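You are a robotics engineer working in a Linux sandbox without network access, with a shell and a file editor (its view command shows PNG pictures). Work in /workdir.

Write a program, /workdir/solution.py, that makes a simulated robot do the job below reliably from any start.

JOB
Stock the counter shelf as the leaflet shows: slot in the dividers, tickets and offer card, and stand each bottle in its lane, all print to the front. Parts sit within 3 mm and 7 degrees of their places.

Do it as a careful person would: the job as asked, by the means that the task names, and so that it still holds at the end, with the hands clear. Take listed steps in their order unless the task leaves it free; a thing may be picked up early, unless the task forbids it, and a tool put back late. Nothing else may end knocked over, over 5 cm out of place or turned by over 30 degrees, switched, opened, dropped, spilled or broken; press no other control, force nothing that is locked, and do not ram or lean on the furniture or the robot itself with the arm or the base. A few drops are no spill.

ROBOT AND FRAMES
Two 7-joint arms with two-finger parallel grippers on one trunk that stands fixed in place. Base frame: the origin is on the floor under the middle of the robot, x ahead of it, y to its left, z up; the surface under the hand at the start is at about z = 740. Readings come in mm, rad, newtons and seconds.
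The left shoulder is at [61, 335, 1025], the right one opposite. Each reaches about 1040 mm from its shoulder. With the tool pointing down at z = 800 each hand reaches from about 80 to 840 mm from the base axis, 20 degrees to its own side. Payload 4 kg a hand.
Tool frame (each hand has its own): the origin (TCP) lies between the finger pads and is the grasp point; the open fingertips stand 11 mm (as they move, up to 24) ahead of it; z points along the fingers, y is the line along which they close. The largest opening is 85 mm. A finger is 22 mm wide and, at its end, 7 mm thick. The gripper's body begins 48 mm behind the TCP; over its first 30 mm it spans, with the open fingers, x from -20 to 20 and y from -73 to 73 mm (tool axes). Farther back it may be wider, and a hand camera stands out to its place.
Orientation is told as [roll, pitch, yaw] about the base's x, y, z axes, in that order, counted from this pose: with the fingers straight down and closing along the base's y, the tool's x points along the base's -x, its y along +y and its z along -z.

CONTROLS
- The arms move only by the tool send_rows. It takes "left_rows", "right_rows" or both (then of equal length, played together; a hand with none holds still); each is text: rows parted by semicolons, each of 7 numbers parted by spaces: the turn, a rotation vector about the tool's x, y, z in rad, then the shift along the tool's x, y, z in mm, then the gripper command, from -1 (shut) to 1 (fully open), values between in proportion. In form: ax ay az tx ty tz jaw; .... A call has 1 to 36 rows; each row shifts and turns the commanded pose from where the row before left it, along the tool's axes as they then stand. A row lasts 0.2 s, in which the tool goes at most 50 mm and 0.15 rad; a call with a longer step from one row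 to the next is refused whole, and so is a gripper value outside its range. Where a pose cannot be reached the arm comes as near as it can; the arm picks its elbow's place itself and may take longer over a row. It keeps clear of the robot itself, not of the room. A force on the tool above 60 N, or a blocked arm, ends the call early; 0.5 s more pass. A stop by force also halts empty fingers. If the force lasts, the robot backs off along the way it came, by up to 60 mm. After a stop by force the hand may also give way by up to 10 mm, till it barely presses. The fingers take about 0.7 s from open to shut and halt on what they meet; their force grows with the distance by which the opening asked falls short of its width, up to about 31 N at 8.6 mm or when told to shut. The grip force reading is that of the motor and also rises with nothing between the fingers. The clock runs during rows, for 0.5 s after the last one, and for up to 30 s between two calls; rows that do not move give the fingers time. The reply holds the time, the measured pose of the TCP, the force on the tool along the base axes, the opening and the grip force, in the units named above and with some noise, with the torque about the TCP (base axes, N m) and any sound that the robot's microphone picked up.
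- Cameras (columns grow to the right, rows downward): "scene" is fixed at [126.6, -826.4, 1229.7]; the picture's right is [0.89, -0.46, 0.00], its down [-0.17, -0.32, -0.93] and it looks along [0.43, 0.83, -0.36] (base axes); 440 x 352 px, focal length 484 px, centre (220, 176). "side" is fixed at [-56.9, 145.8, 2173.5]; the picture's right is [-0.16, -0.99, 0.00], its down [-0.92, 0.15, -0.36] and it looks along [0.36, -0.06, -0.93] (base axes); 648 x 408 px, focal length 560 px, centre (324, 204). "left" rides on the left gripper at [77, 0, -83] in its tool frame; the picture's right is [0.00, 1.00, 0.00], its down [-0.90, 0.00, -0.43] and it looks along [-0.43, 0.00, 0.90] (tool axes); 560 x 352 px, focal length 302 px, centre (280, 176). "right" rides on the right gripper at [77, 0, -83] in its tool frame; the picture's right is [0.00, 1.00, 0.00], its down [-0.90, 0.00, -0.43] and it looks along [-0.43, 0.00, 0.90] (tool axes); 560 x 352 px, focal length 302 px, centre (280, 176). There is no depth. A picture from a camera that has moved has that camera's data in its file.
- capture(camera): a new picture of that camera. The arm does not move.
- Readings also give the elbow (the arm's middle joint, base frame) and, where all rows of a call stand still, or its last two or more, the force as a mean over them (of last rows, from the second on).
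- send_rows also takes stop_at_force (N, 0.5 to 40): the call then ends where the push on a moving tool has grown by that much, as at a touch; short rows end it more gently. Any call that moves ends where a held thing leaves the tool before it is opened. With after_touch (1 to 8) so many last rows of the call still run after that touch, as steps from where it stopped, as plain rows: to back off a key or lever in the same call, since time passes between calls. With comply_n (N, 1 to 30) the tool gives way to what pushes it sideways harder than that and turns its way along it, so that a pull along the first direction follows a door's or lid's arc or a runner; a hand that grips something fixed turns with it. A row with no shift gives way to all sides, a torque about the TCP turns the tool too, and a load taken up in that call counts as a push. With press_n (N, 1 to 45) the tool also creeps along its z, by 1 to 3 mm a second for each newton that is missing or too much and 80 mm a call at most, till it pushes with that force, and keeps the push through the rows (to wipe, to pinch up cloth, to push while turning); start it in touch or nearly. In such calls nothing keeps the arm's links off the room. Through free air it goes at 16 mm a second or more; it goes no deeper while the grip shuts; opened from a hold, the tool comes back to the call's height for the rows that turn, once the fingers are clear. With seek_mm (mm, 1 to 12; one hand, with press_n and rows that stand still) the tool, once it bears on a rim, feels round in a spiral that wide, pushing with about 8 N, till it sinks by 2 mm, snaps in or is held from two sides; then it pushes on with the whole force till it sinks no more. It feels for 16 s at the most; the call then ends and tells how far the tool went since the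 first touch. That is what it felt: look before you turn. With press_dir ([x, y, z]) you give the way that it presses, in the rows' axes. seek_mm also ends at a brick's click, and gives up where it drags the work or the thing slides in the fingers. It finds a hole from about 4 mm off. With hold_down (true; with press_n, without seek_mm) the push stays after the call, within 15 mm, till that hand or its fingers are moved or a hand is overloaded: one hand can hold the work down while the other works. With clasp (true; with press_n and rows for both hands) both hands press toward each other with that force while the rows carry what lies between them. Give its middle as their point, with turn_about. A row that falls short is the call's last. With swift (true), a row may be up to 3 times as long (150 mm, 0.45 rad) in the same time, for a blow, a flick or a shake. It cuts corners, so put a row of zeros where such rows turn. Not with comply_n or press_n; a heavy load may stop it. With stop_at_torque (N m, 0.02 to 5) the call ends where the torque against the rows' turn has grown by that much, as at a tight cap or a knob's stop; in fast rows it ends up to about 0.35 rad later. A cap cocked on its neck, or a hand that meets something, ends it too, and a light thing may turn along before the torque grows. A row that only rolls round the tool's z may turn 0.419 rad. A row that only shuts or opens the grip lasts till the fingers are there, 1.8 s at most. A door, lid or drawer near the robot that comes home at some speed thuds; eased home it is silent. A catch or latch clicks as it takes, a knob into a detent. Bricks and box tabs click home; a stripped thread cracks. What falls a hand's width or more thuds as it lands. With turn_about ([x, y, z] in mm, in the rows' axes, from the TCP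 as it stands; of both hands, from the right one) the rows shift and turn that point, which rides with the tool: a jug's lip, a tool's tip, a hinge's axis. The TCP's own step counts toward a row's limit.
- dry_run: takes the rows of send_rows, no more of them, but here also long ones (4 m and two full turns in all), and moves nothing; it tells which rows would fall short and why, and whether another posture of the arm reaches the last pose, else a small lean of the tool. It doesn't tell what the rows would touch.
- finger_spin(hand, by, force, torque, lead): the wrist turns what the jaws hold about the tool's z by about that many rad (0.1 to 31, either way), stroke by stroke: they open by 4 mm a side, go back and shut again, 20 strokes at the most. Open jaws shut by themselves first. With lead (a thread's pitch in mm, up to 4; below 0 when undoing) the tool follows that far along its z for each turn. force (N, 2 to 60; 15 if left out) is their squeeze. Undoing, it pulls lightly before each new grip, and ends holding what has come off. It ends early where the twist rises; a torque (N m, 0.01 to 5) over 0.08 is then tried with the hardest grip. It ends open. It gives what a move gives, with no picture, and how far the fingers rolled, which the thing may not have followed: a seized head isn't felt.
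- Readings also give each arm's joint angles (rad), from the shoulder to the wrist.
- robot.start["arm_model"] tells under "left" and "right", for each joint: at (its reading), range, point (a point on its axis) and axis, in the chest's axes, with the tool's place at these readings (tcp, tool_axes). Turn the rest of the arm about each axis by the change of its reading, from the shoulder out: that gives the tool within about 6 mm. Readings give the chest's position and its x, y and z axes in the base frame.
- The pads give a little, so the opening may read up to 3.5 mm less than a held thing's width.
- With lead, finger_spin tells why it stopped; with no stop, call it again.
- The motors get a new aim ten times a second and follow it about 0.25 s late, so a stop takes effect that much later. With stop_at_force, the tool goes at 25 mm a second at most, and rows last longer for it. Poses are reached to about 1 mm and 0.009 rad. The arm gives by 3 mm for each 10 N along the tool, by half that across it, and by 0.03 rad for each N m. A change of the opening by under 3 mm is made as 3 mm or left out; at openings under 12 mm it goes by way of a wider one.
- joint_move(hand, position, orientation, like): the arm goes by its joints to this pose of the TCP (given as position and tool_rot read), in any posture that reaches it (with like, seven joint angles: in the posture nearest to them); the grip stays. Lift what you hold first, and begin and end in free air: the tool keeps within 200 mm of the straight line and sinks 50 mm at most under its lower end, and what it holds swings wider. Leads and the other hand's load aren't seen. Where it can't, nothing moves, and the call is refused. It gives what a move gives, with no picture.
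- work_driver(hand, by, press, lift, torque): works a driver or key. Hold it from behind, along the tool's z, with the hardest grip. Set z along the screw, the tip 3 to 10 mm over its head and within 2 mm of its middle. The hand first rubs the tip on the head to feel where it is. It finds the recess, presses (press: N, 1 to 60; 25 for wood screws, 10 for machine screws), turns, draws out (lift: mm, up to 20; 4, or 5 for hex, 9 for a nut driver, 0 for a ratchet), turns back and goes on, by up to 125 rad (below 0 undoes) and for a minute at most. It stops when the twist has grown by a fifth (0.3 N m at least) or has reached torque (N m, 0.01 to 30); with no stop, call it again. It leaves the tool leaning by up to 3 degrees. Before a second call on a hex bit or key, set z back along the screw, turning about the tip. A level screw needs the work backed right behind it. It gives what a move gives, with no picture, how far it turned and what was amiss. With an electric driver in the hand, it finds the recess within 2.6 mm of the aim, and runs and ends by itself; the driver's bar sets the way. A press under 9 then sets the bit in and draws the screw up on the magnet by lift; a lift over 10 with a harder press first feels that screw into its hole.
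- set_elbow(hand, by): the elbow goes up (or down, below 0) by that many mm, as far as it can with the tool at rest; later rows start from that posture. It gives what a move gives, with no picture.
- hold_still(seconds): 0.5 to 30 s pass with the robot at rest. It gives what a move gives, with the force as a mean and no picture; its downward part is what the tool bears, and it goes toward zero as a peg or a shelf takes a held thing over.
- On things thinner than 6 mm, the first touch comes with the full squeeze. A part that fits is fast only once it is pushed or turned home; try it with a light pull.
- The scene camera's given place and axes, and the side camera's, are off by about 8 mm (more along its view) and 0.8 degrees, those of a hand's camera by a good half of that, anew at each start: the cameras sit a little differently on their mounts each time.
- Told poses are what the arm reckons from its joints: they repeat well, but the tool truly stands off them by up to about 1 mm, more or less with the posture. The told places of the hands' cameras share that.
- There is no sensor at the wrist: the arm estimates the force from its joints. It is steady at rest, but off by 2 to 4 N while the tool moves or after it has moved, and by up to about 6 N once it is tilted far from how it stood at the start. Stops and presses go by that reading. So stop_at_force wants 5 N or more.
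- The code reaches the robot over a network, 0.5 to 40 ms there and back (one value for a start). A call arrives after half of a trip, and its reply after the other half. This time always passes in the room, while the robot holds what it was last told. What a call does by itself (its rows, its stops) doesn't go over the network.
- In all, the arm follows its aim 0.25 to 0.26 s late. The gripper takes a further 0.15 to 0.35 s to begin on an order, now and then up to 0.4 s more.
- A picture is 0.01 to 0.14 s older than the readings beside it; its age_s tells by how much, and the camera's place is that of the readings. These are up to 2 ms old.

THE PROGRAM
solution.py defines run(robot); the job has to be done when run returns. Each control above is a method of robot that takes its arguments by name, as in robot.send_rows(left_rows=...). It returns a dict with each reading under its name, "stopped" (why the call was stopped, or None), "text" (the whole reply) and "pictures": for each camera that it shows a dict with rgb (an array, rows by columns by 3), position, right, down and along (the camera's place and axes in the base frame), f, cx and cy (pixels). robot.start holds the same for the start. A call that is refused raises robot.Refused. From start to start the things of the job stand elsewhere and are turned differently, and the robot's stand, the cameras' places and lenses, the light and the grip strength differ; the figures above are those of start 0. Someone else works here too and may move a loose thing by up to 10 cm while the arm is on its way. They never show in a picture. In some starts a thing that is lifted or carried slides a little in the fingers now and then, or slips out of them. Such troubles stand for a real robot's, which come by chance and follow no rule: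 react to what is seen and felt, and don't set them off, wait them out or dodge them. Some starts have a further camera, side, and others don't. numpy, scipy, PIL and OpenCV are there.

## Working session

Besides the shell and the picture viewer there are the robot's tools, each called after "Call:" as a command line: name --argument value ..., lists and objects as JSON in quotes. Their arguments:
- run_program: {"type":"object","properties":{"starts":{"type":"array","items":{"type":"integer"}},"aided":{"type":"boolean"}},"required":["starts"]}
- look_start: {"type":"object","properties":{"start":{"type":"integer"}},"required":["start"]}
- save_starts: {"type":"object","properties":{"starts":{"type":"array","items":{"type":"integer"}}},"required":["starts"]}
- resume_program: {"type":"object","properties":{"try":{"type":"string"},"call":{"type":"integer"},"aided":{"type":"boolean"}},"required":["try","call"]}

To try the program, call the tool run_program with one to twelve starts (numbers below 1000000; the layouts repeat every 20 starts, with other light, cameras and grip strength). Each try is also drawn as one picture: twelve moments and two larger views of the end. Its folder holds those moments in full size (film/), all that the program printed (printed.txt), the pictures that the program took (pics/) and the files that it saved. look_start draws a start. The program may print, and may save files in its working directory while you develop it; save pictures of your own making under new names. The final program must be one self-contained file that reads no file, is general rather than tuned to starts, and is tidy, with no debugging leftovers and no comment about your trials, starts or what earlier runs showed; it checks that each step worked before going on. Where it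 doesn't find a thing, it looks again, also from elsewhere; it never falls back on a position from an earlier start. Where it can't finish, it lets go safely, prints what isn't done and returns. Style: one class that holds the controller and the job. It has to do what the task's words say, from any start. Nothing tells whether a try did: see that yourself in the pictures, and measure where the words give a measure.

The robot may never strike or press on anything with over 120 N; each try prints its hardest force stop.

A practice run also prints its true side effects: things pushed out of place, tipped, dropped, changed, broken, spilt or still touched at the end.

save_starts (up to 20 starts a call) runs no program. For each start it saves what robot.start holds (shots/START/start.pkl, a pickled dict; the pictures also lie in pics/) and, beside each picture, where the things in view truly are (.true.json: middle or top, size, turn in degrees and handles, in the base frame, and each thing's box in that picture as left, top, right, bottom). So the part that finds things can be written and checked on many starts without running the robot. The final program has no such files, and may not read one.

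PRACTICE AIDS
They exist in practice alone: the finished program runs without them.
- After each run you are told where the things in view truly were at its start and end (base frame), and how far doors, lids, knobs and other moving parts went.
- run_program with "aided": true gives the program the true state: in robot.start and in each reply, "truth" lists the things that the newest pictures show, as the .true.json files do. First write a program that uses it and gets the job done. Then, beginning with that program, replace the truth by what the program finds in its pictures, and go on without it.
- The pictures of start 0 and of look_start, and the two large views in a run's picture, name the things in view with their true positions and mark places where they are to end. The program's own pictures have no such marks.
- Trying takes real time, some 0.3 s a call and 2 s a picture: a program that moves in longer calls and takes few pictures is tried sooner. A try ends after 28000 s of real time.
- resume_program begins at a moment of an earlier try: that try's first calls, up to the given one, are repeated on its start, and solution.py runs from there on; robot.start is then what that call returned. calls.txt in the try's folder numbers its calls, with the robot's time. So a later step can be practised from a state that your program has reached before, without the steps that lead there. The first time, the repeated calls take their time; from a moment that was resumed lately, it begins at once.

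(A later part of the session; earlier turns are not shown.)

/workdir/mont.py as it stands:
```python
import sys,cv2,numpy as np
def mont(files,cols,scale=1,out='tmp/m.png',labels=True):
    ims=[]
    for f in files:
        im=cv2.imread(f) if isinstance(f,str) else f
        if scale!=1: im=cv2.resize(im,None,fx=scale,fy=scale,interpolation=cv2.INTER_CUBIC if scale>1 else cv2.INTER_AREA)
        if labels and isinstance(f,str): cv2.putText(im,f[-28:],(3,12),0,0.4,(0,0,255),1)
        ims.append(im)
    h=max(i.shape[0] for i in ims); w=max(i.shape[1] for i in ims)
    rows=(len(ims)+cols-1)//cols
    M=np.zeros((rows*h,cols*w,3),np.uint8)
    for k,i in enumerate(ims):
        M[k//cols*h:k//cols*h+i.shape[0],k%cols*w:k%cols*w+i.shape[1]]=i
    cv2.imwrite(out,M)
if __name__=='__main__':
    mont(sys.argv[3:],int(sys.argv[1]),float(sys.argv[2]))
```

View /workdir/tmp/f046.png

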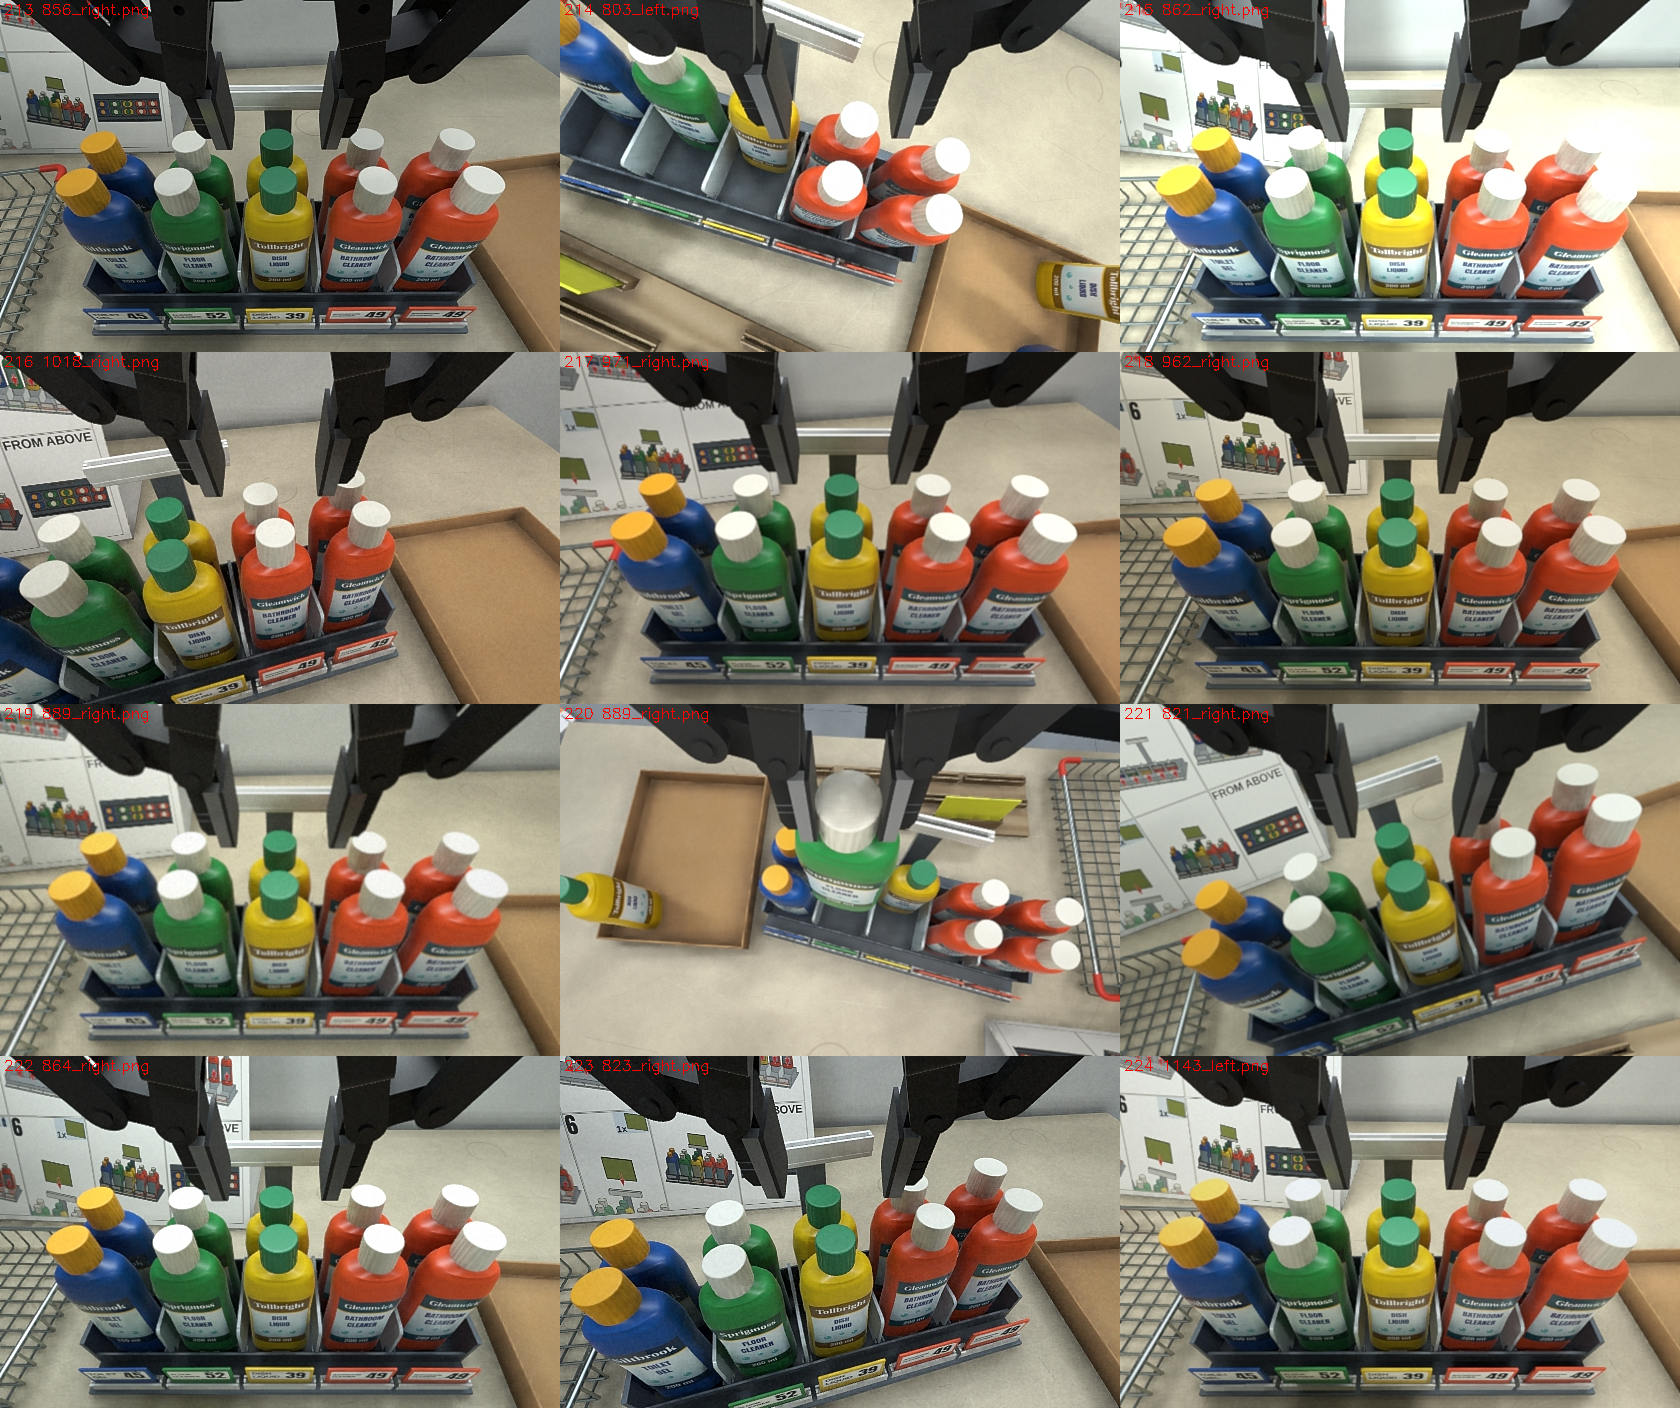

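View /workdir/tmp/k046.png

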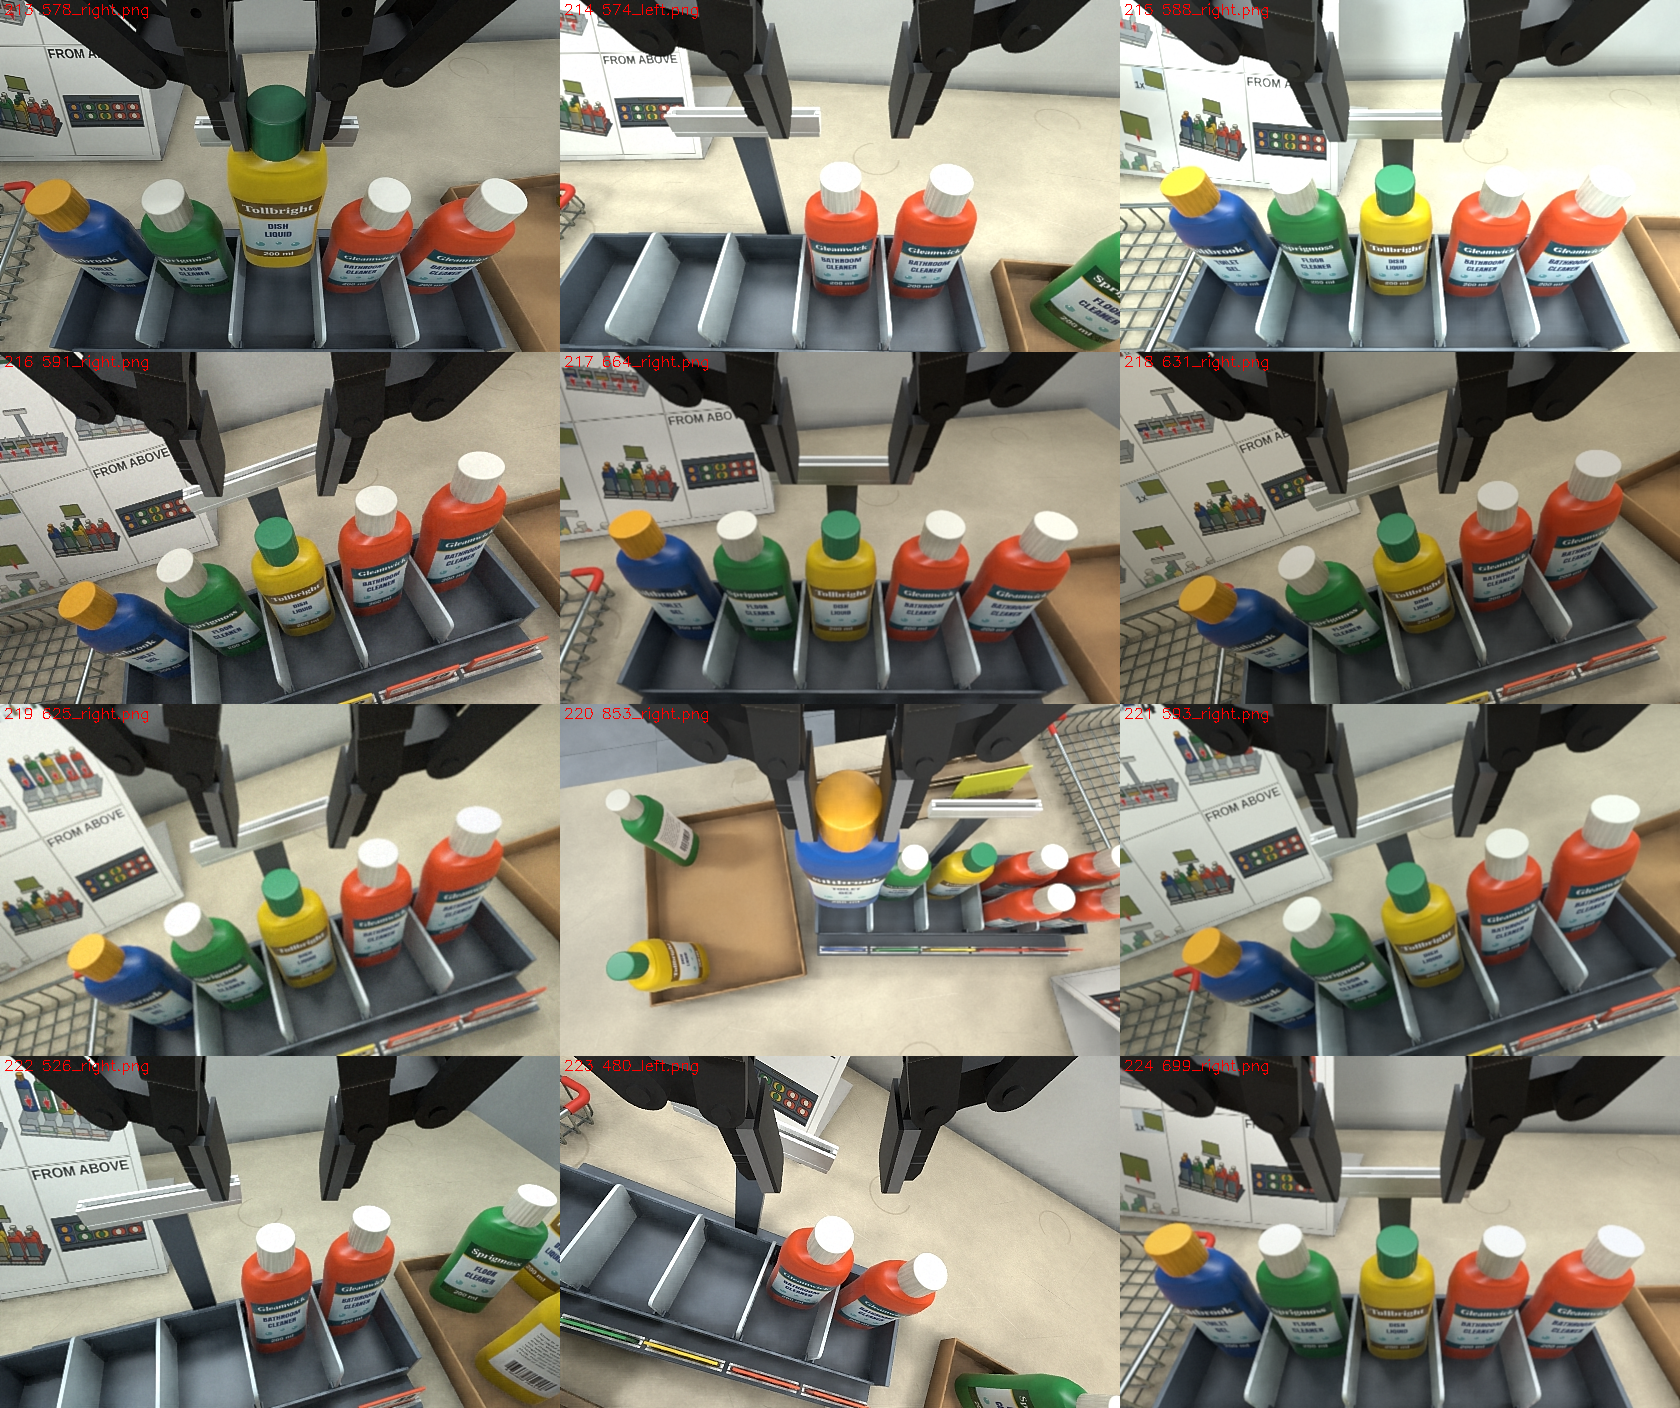

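View /workdir/runs/046_start220/film.png

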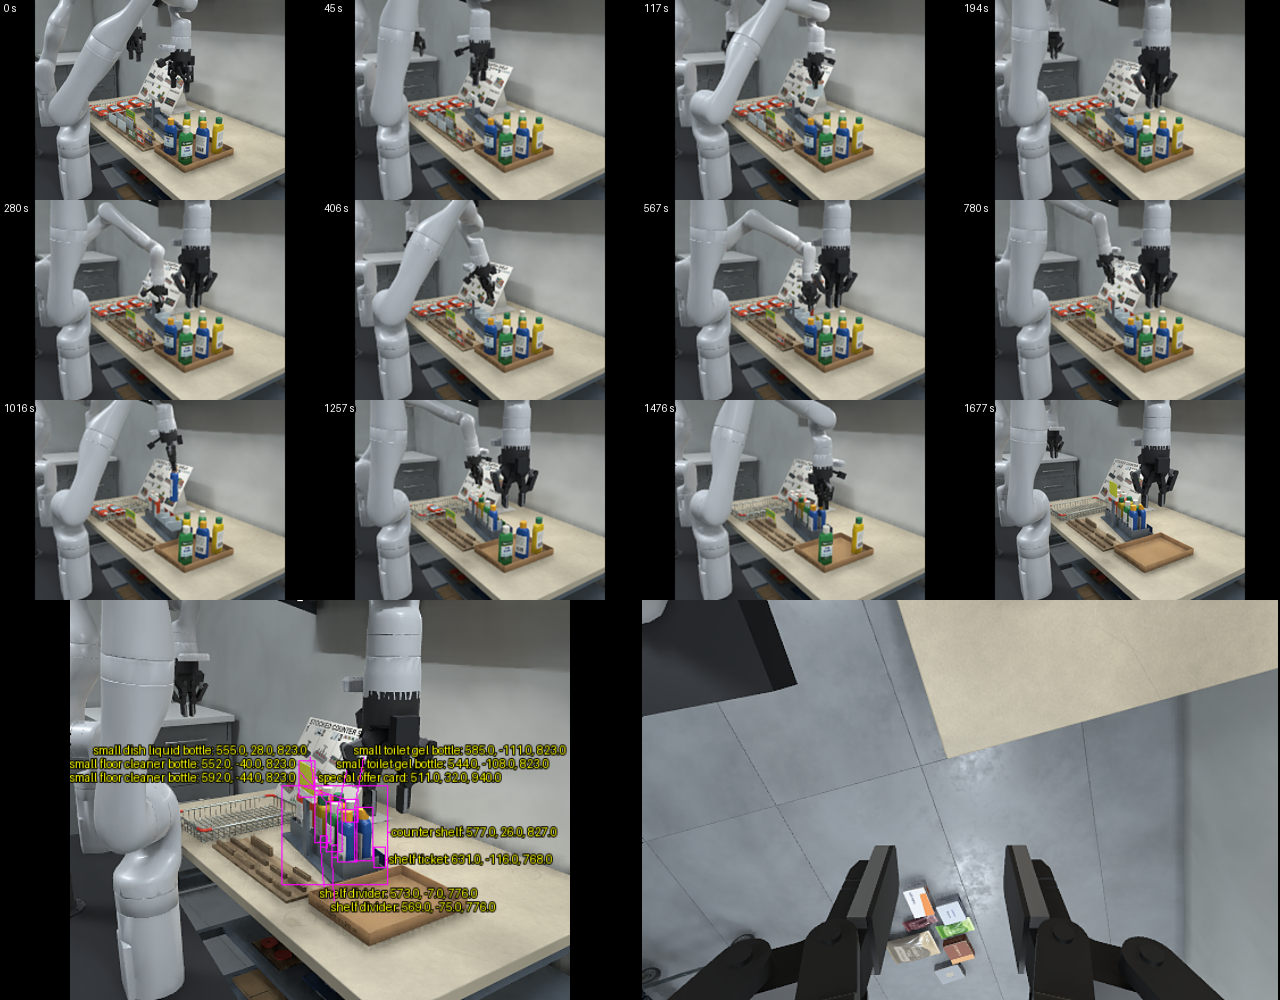

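```bash
cd /workdir && export OMP_NUM_THREADS=1 && python - <<'E'
import glob,os,cv2
from mont import mont
def pics(s): return sorted(glob.glob(f'runs/046_start{s}/pics/*.png'),key=lambda f:int(os.path.basename(f).split('_')[0]))
def load(f):
    im=cv2.rotate(cv2.imread(f),cv2.ROTATE_180); cv2.putText(im,f[9:],(3,14),0,.5,(0,0,255),1); return im
a,b=pics(214),pics(220)
mont([load(f) for f in [a[-9],a[-8],a[-7],b[-10],b[-9],b[-8],b[-7],b[-6],b[-1],b[102],b[103],b[86]]],3,1,'tmp/z046.png')
E
grep -n "^import\|^from\|^class \|print(" solution.py; grep -nic "truth\|debug\|trial\|start [0-9]\|TODO\|imwrite\|pickle" solution.py
```

```text
8:from collections import Counter
9:from contextlib import suppress
10:from functools import cache
11:from itertools import chain, islice, product
12:from types import SimpleNamespace as Record
14:import cv2
15:import numpy as np
16:from numpy.linalg import inv, norm
17:from scipy.linalg import eigvalsh
18:from scipy.ndimage import gaussian_filter1d, map_coordinates
19:from scipy.optimize import linear_sum_assignment
20:from scipy.spatial import ConvexHull
21:from scipy.spatial.transform import Rotation
351:class Stocker:
1277:            print("Setback:", setback)
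1537:                print("Setback:", setback)
1588:            print(f"Stopped, as {reason}. Not done: {', '.join(undone)}.")
3
```

View /workdir/tmp/z046.png

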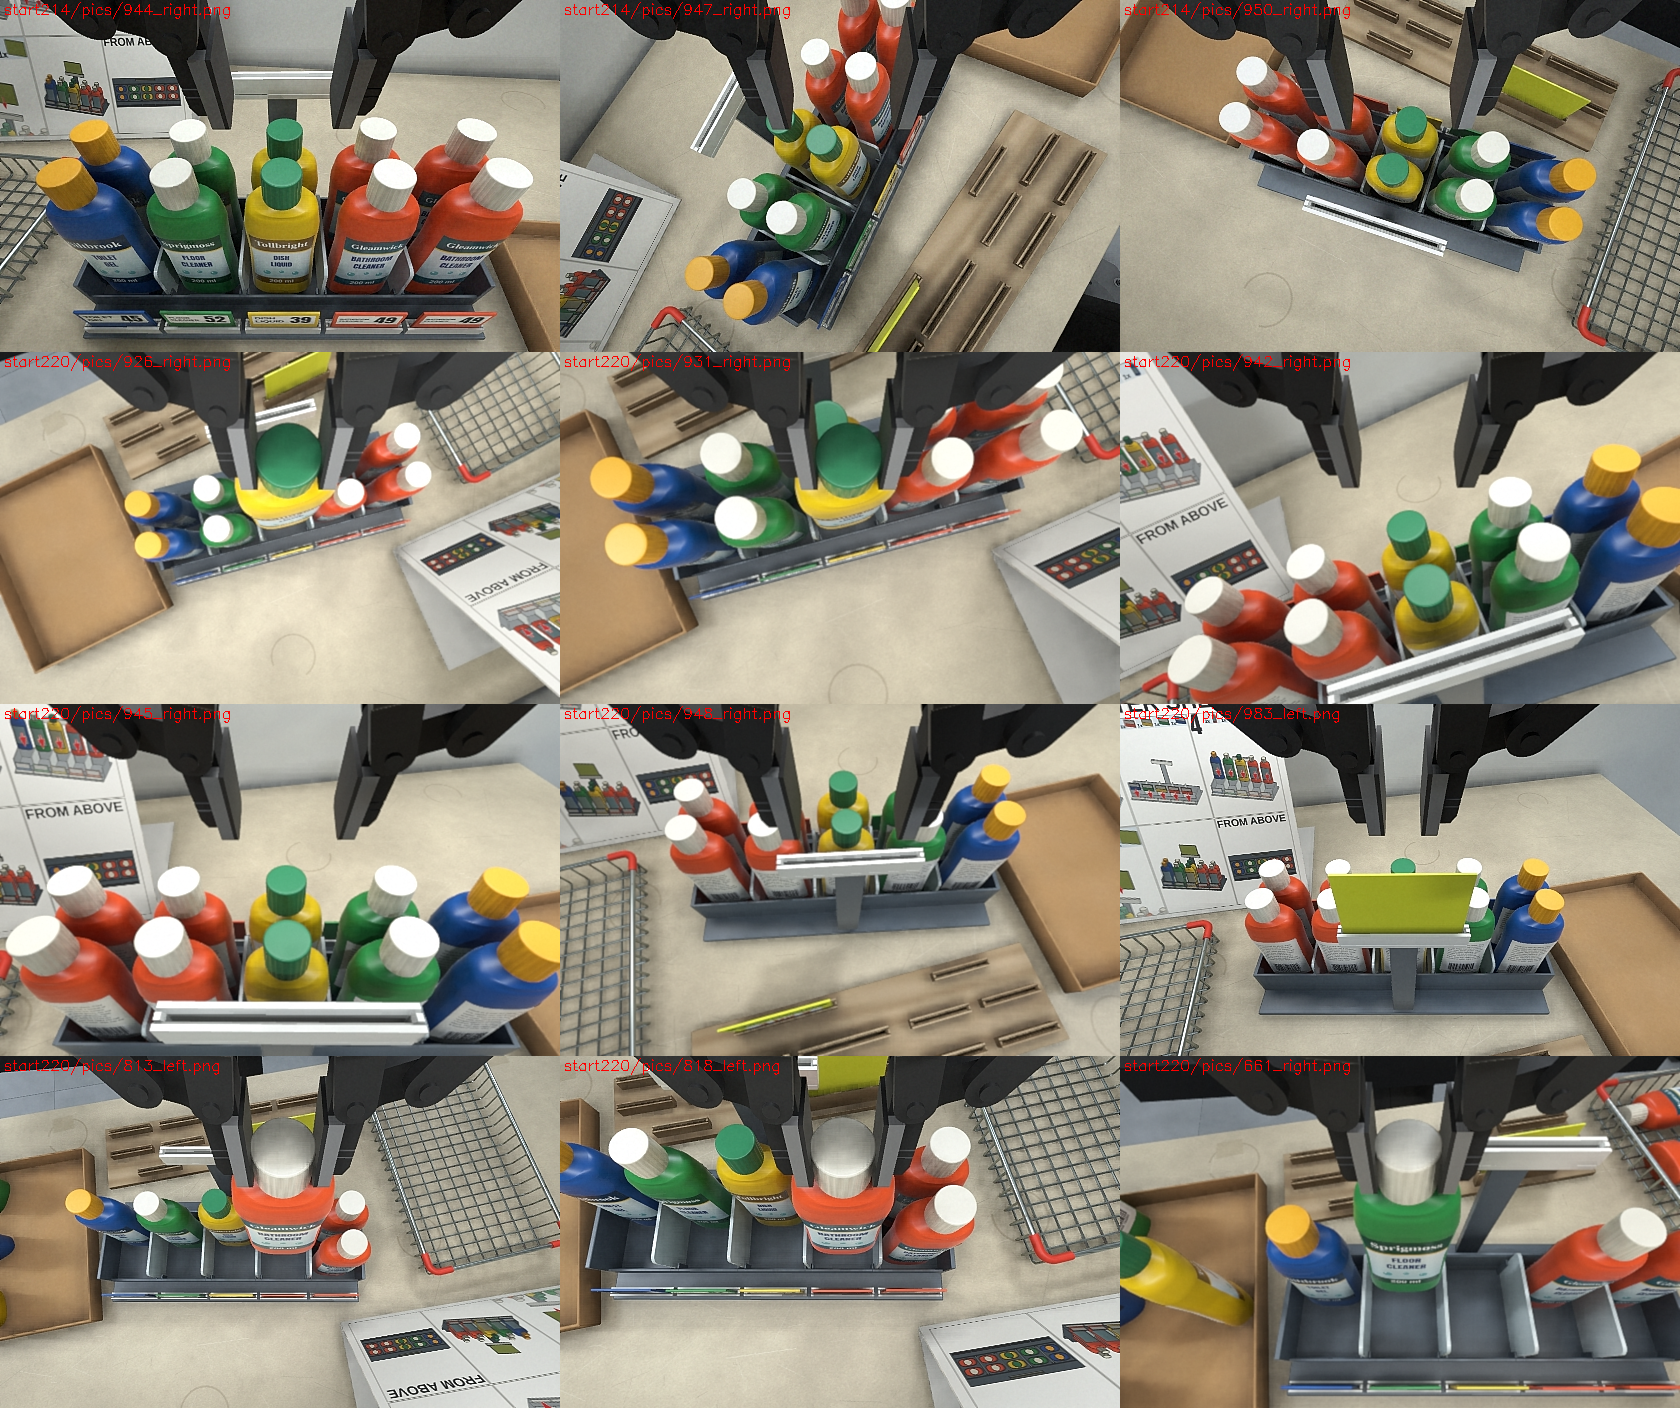

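```bash
cd /workdir && grep -ni "truth\|debug\|trial\|start [0-9]\|TODO\|imwrite\|pickle" solution.py | cut -c1-200; head -7 solution.py; cmp solution.py runs/046_start224/solution.py && echo "final file = tested file"
```

```text
525:            trials = poses[:, None] @ frame(steps[..., :3], steps[..., 3:])
526:            scores = score(trials.reshape(-1, 4, 4), 300).reshape(len(poses), -1)
527:            poses, scores = distinct(trials[np.arange(len(poses)), scores.argmax(1)], scores.max(1), count)
"""Stocks the counter shelf: dividers, tickets, two rows of bottles and the offer card.

Every thing is a model of coloured convex solids. It is found in the hand cameras' pictures by
its colours and measured by its edges: before it is gripped, in the hand, and in its place.
Lengths are in mm, angles in rad and poses are 4 x 4 matrices. A thing's own x points to its
back, y to its left as seen from the front, and z up; a part's origin is where it is gripped.
"""
final file = tested file
```

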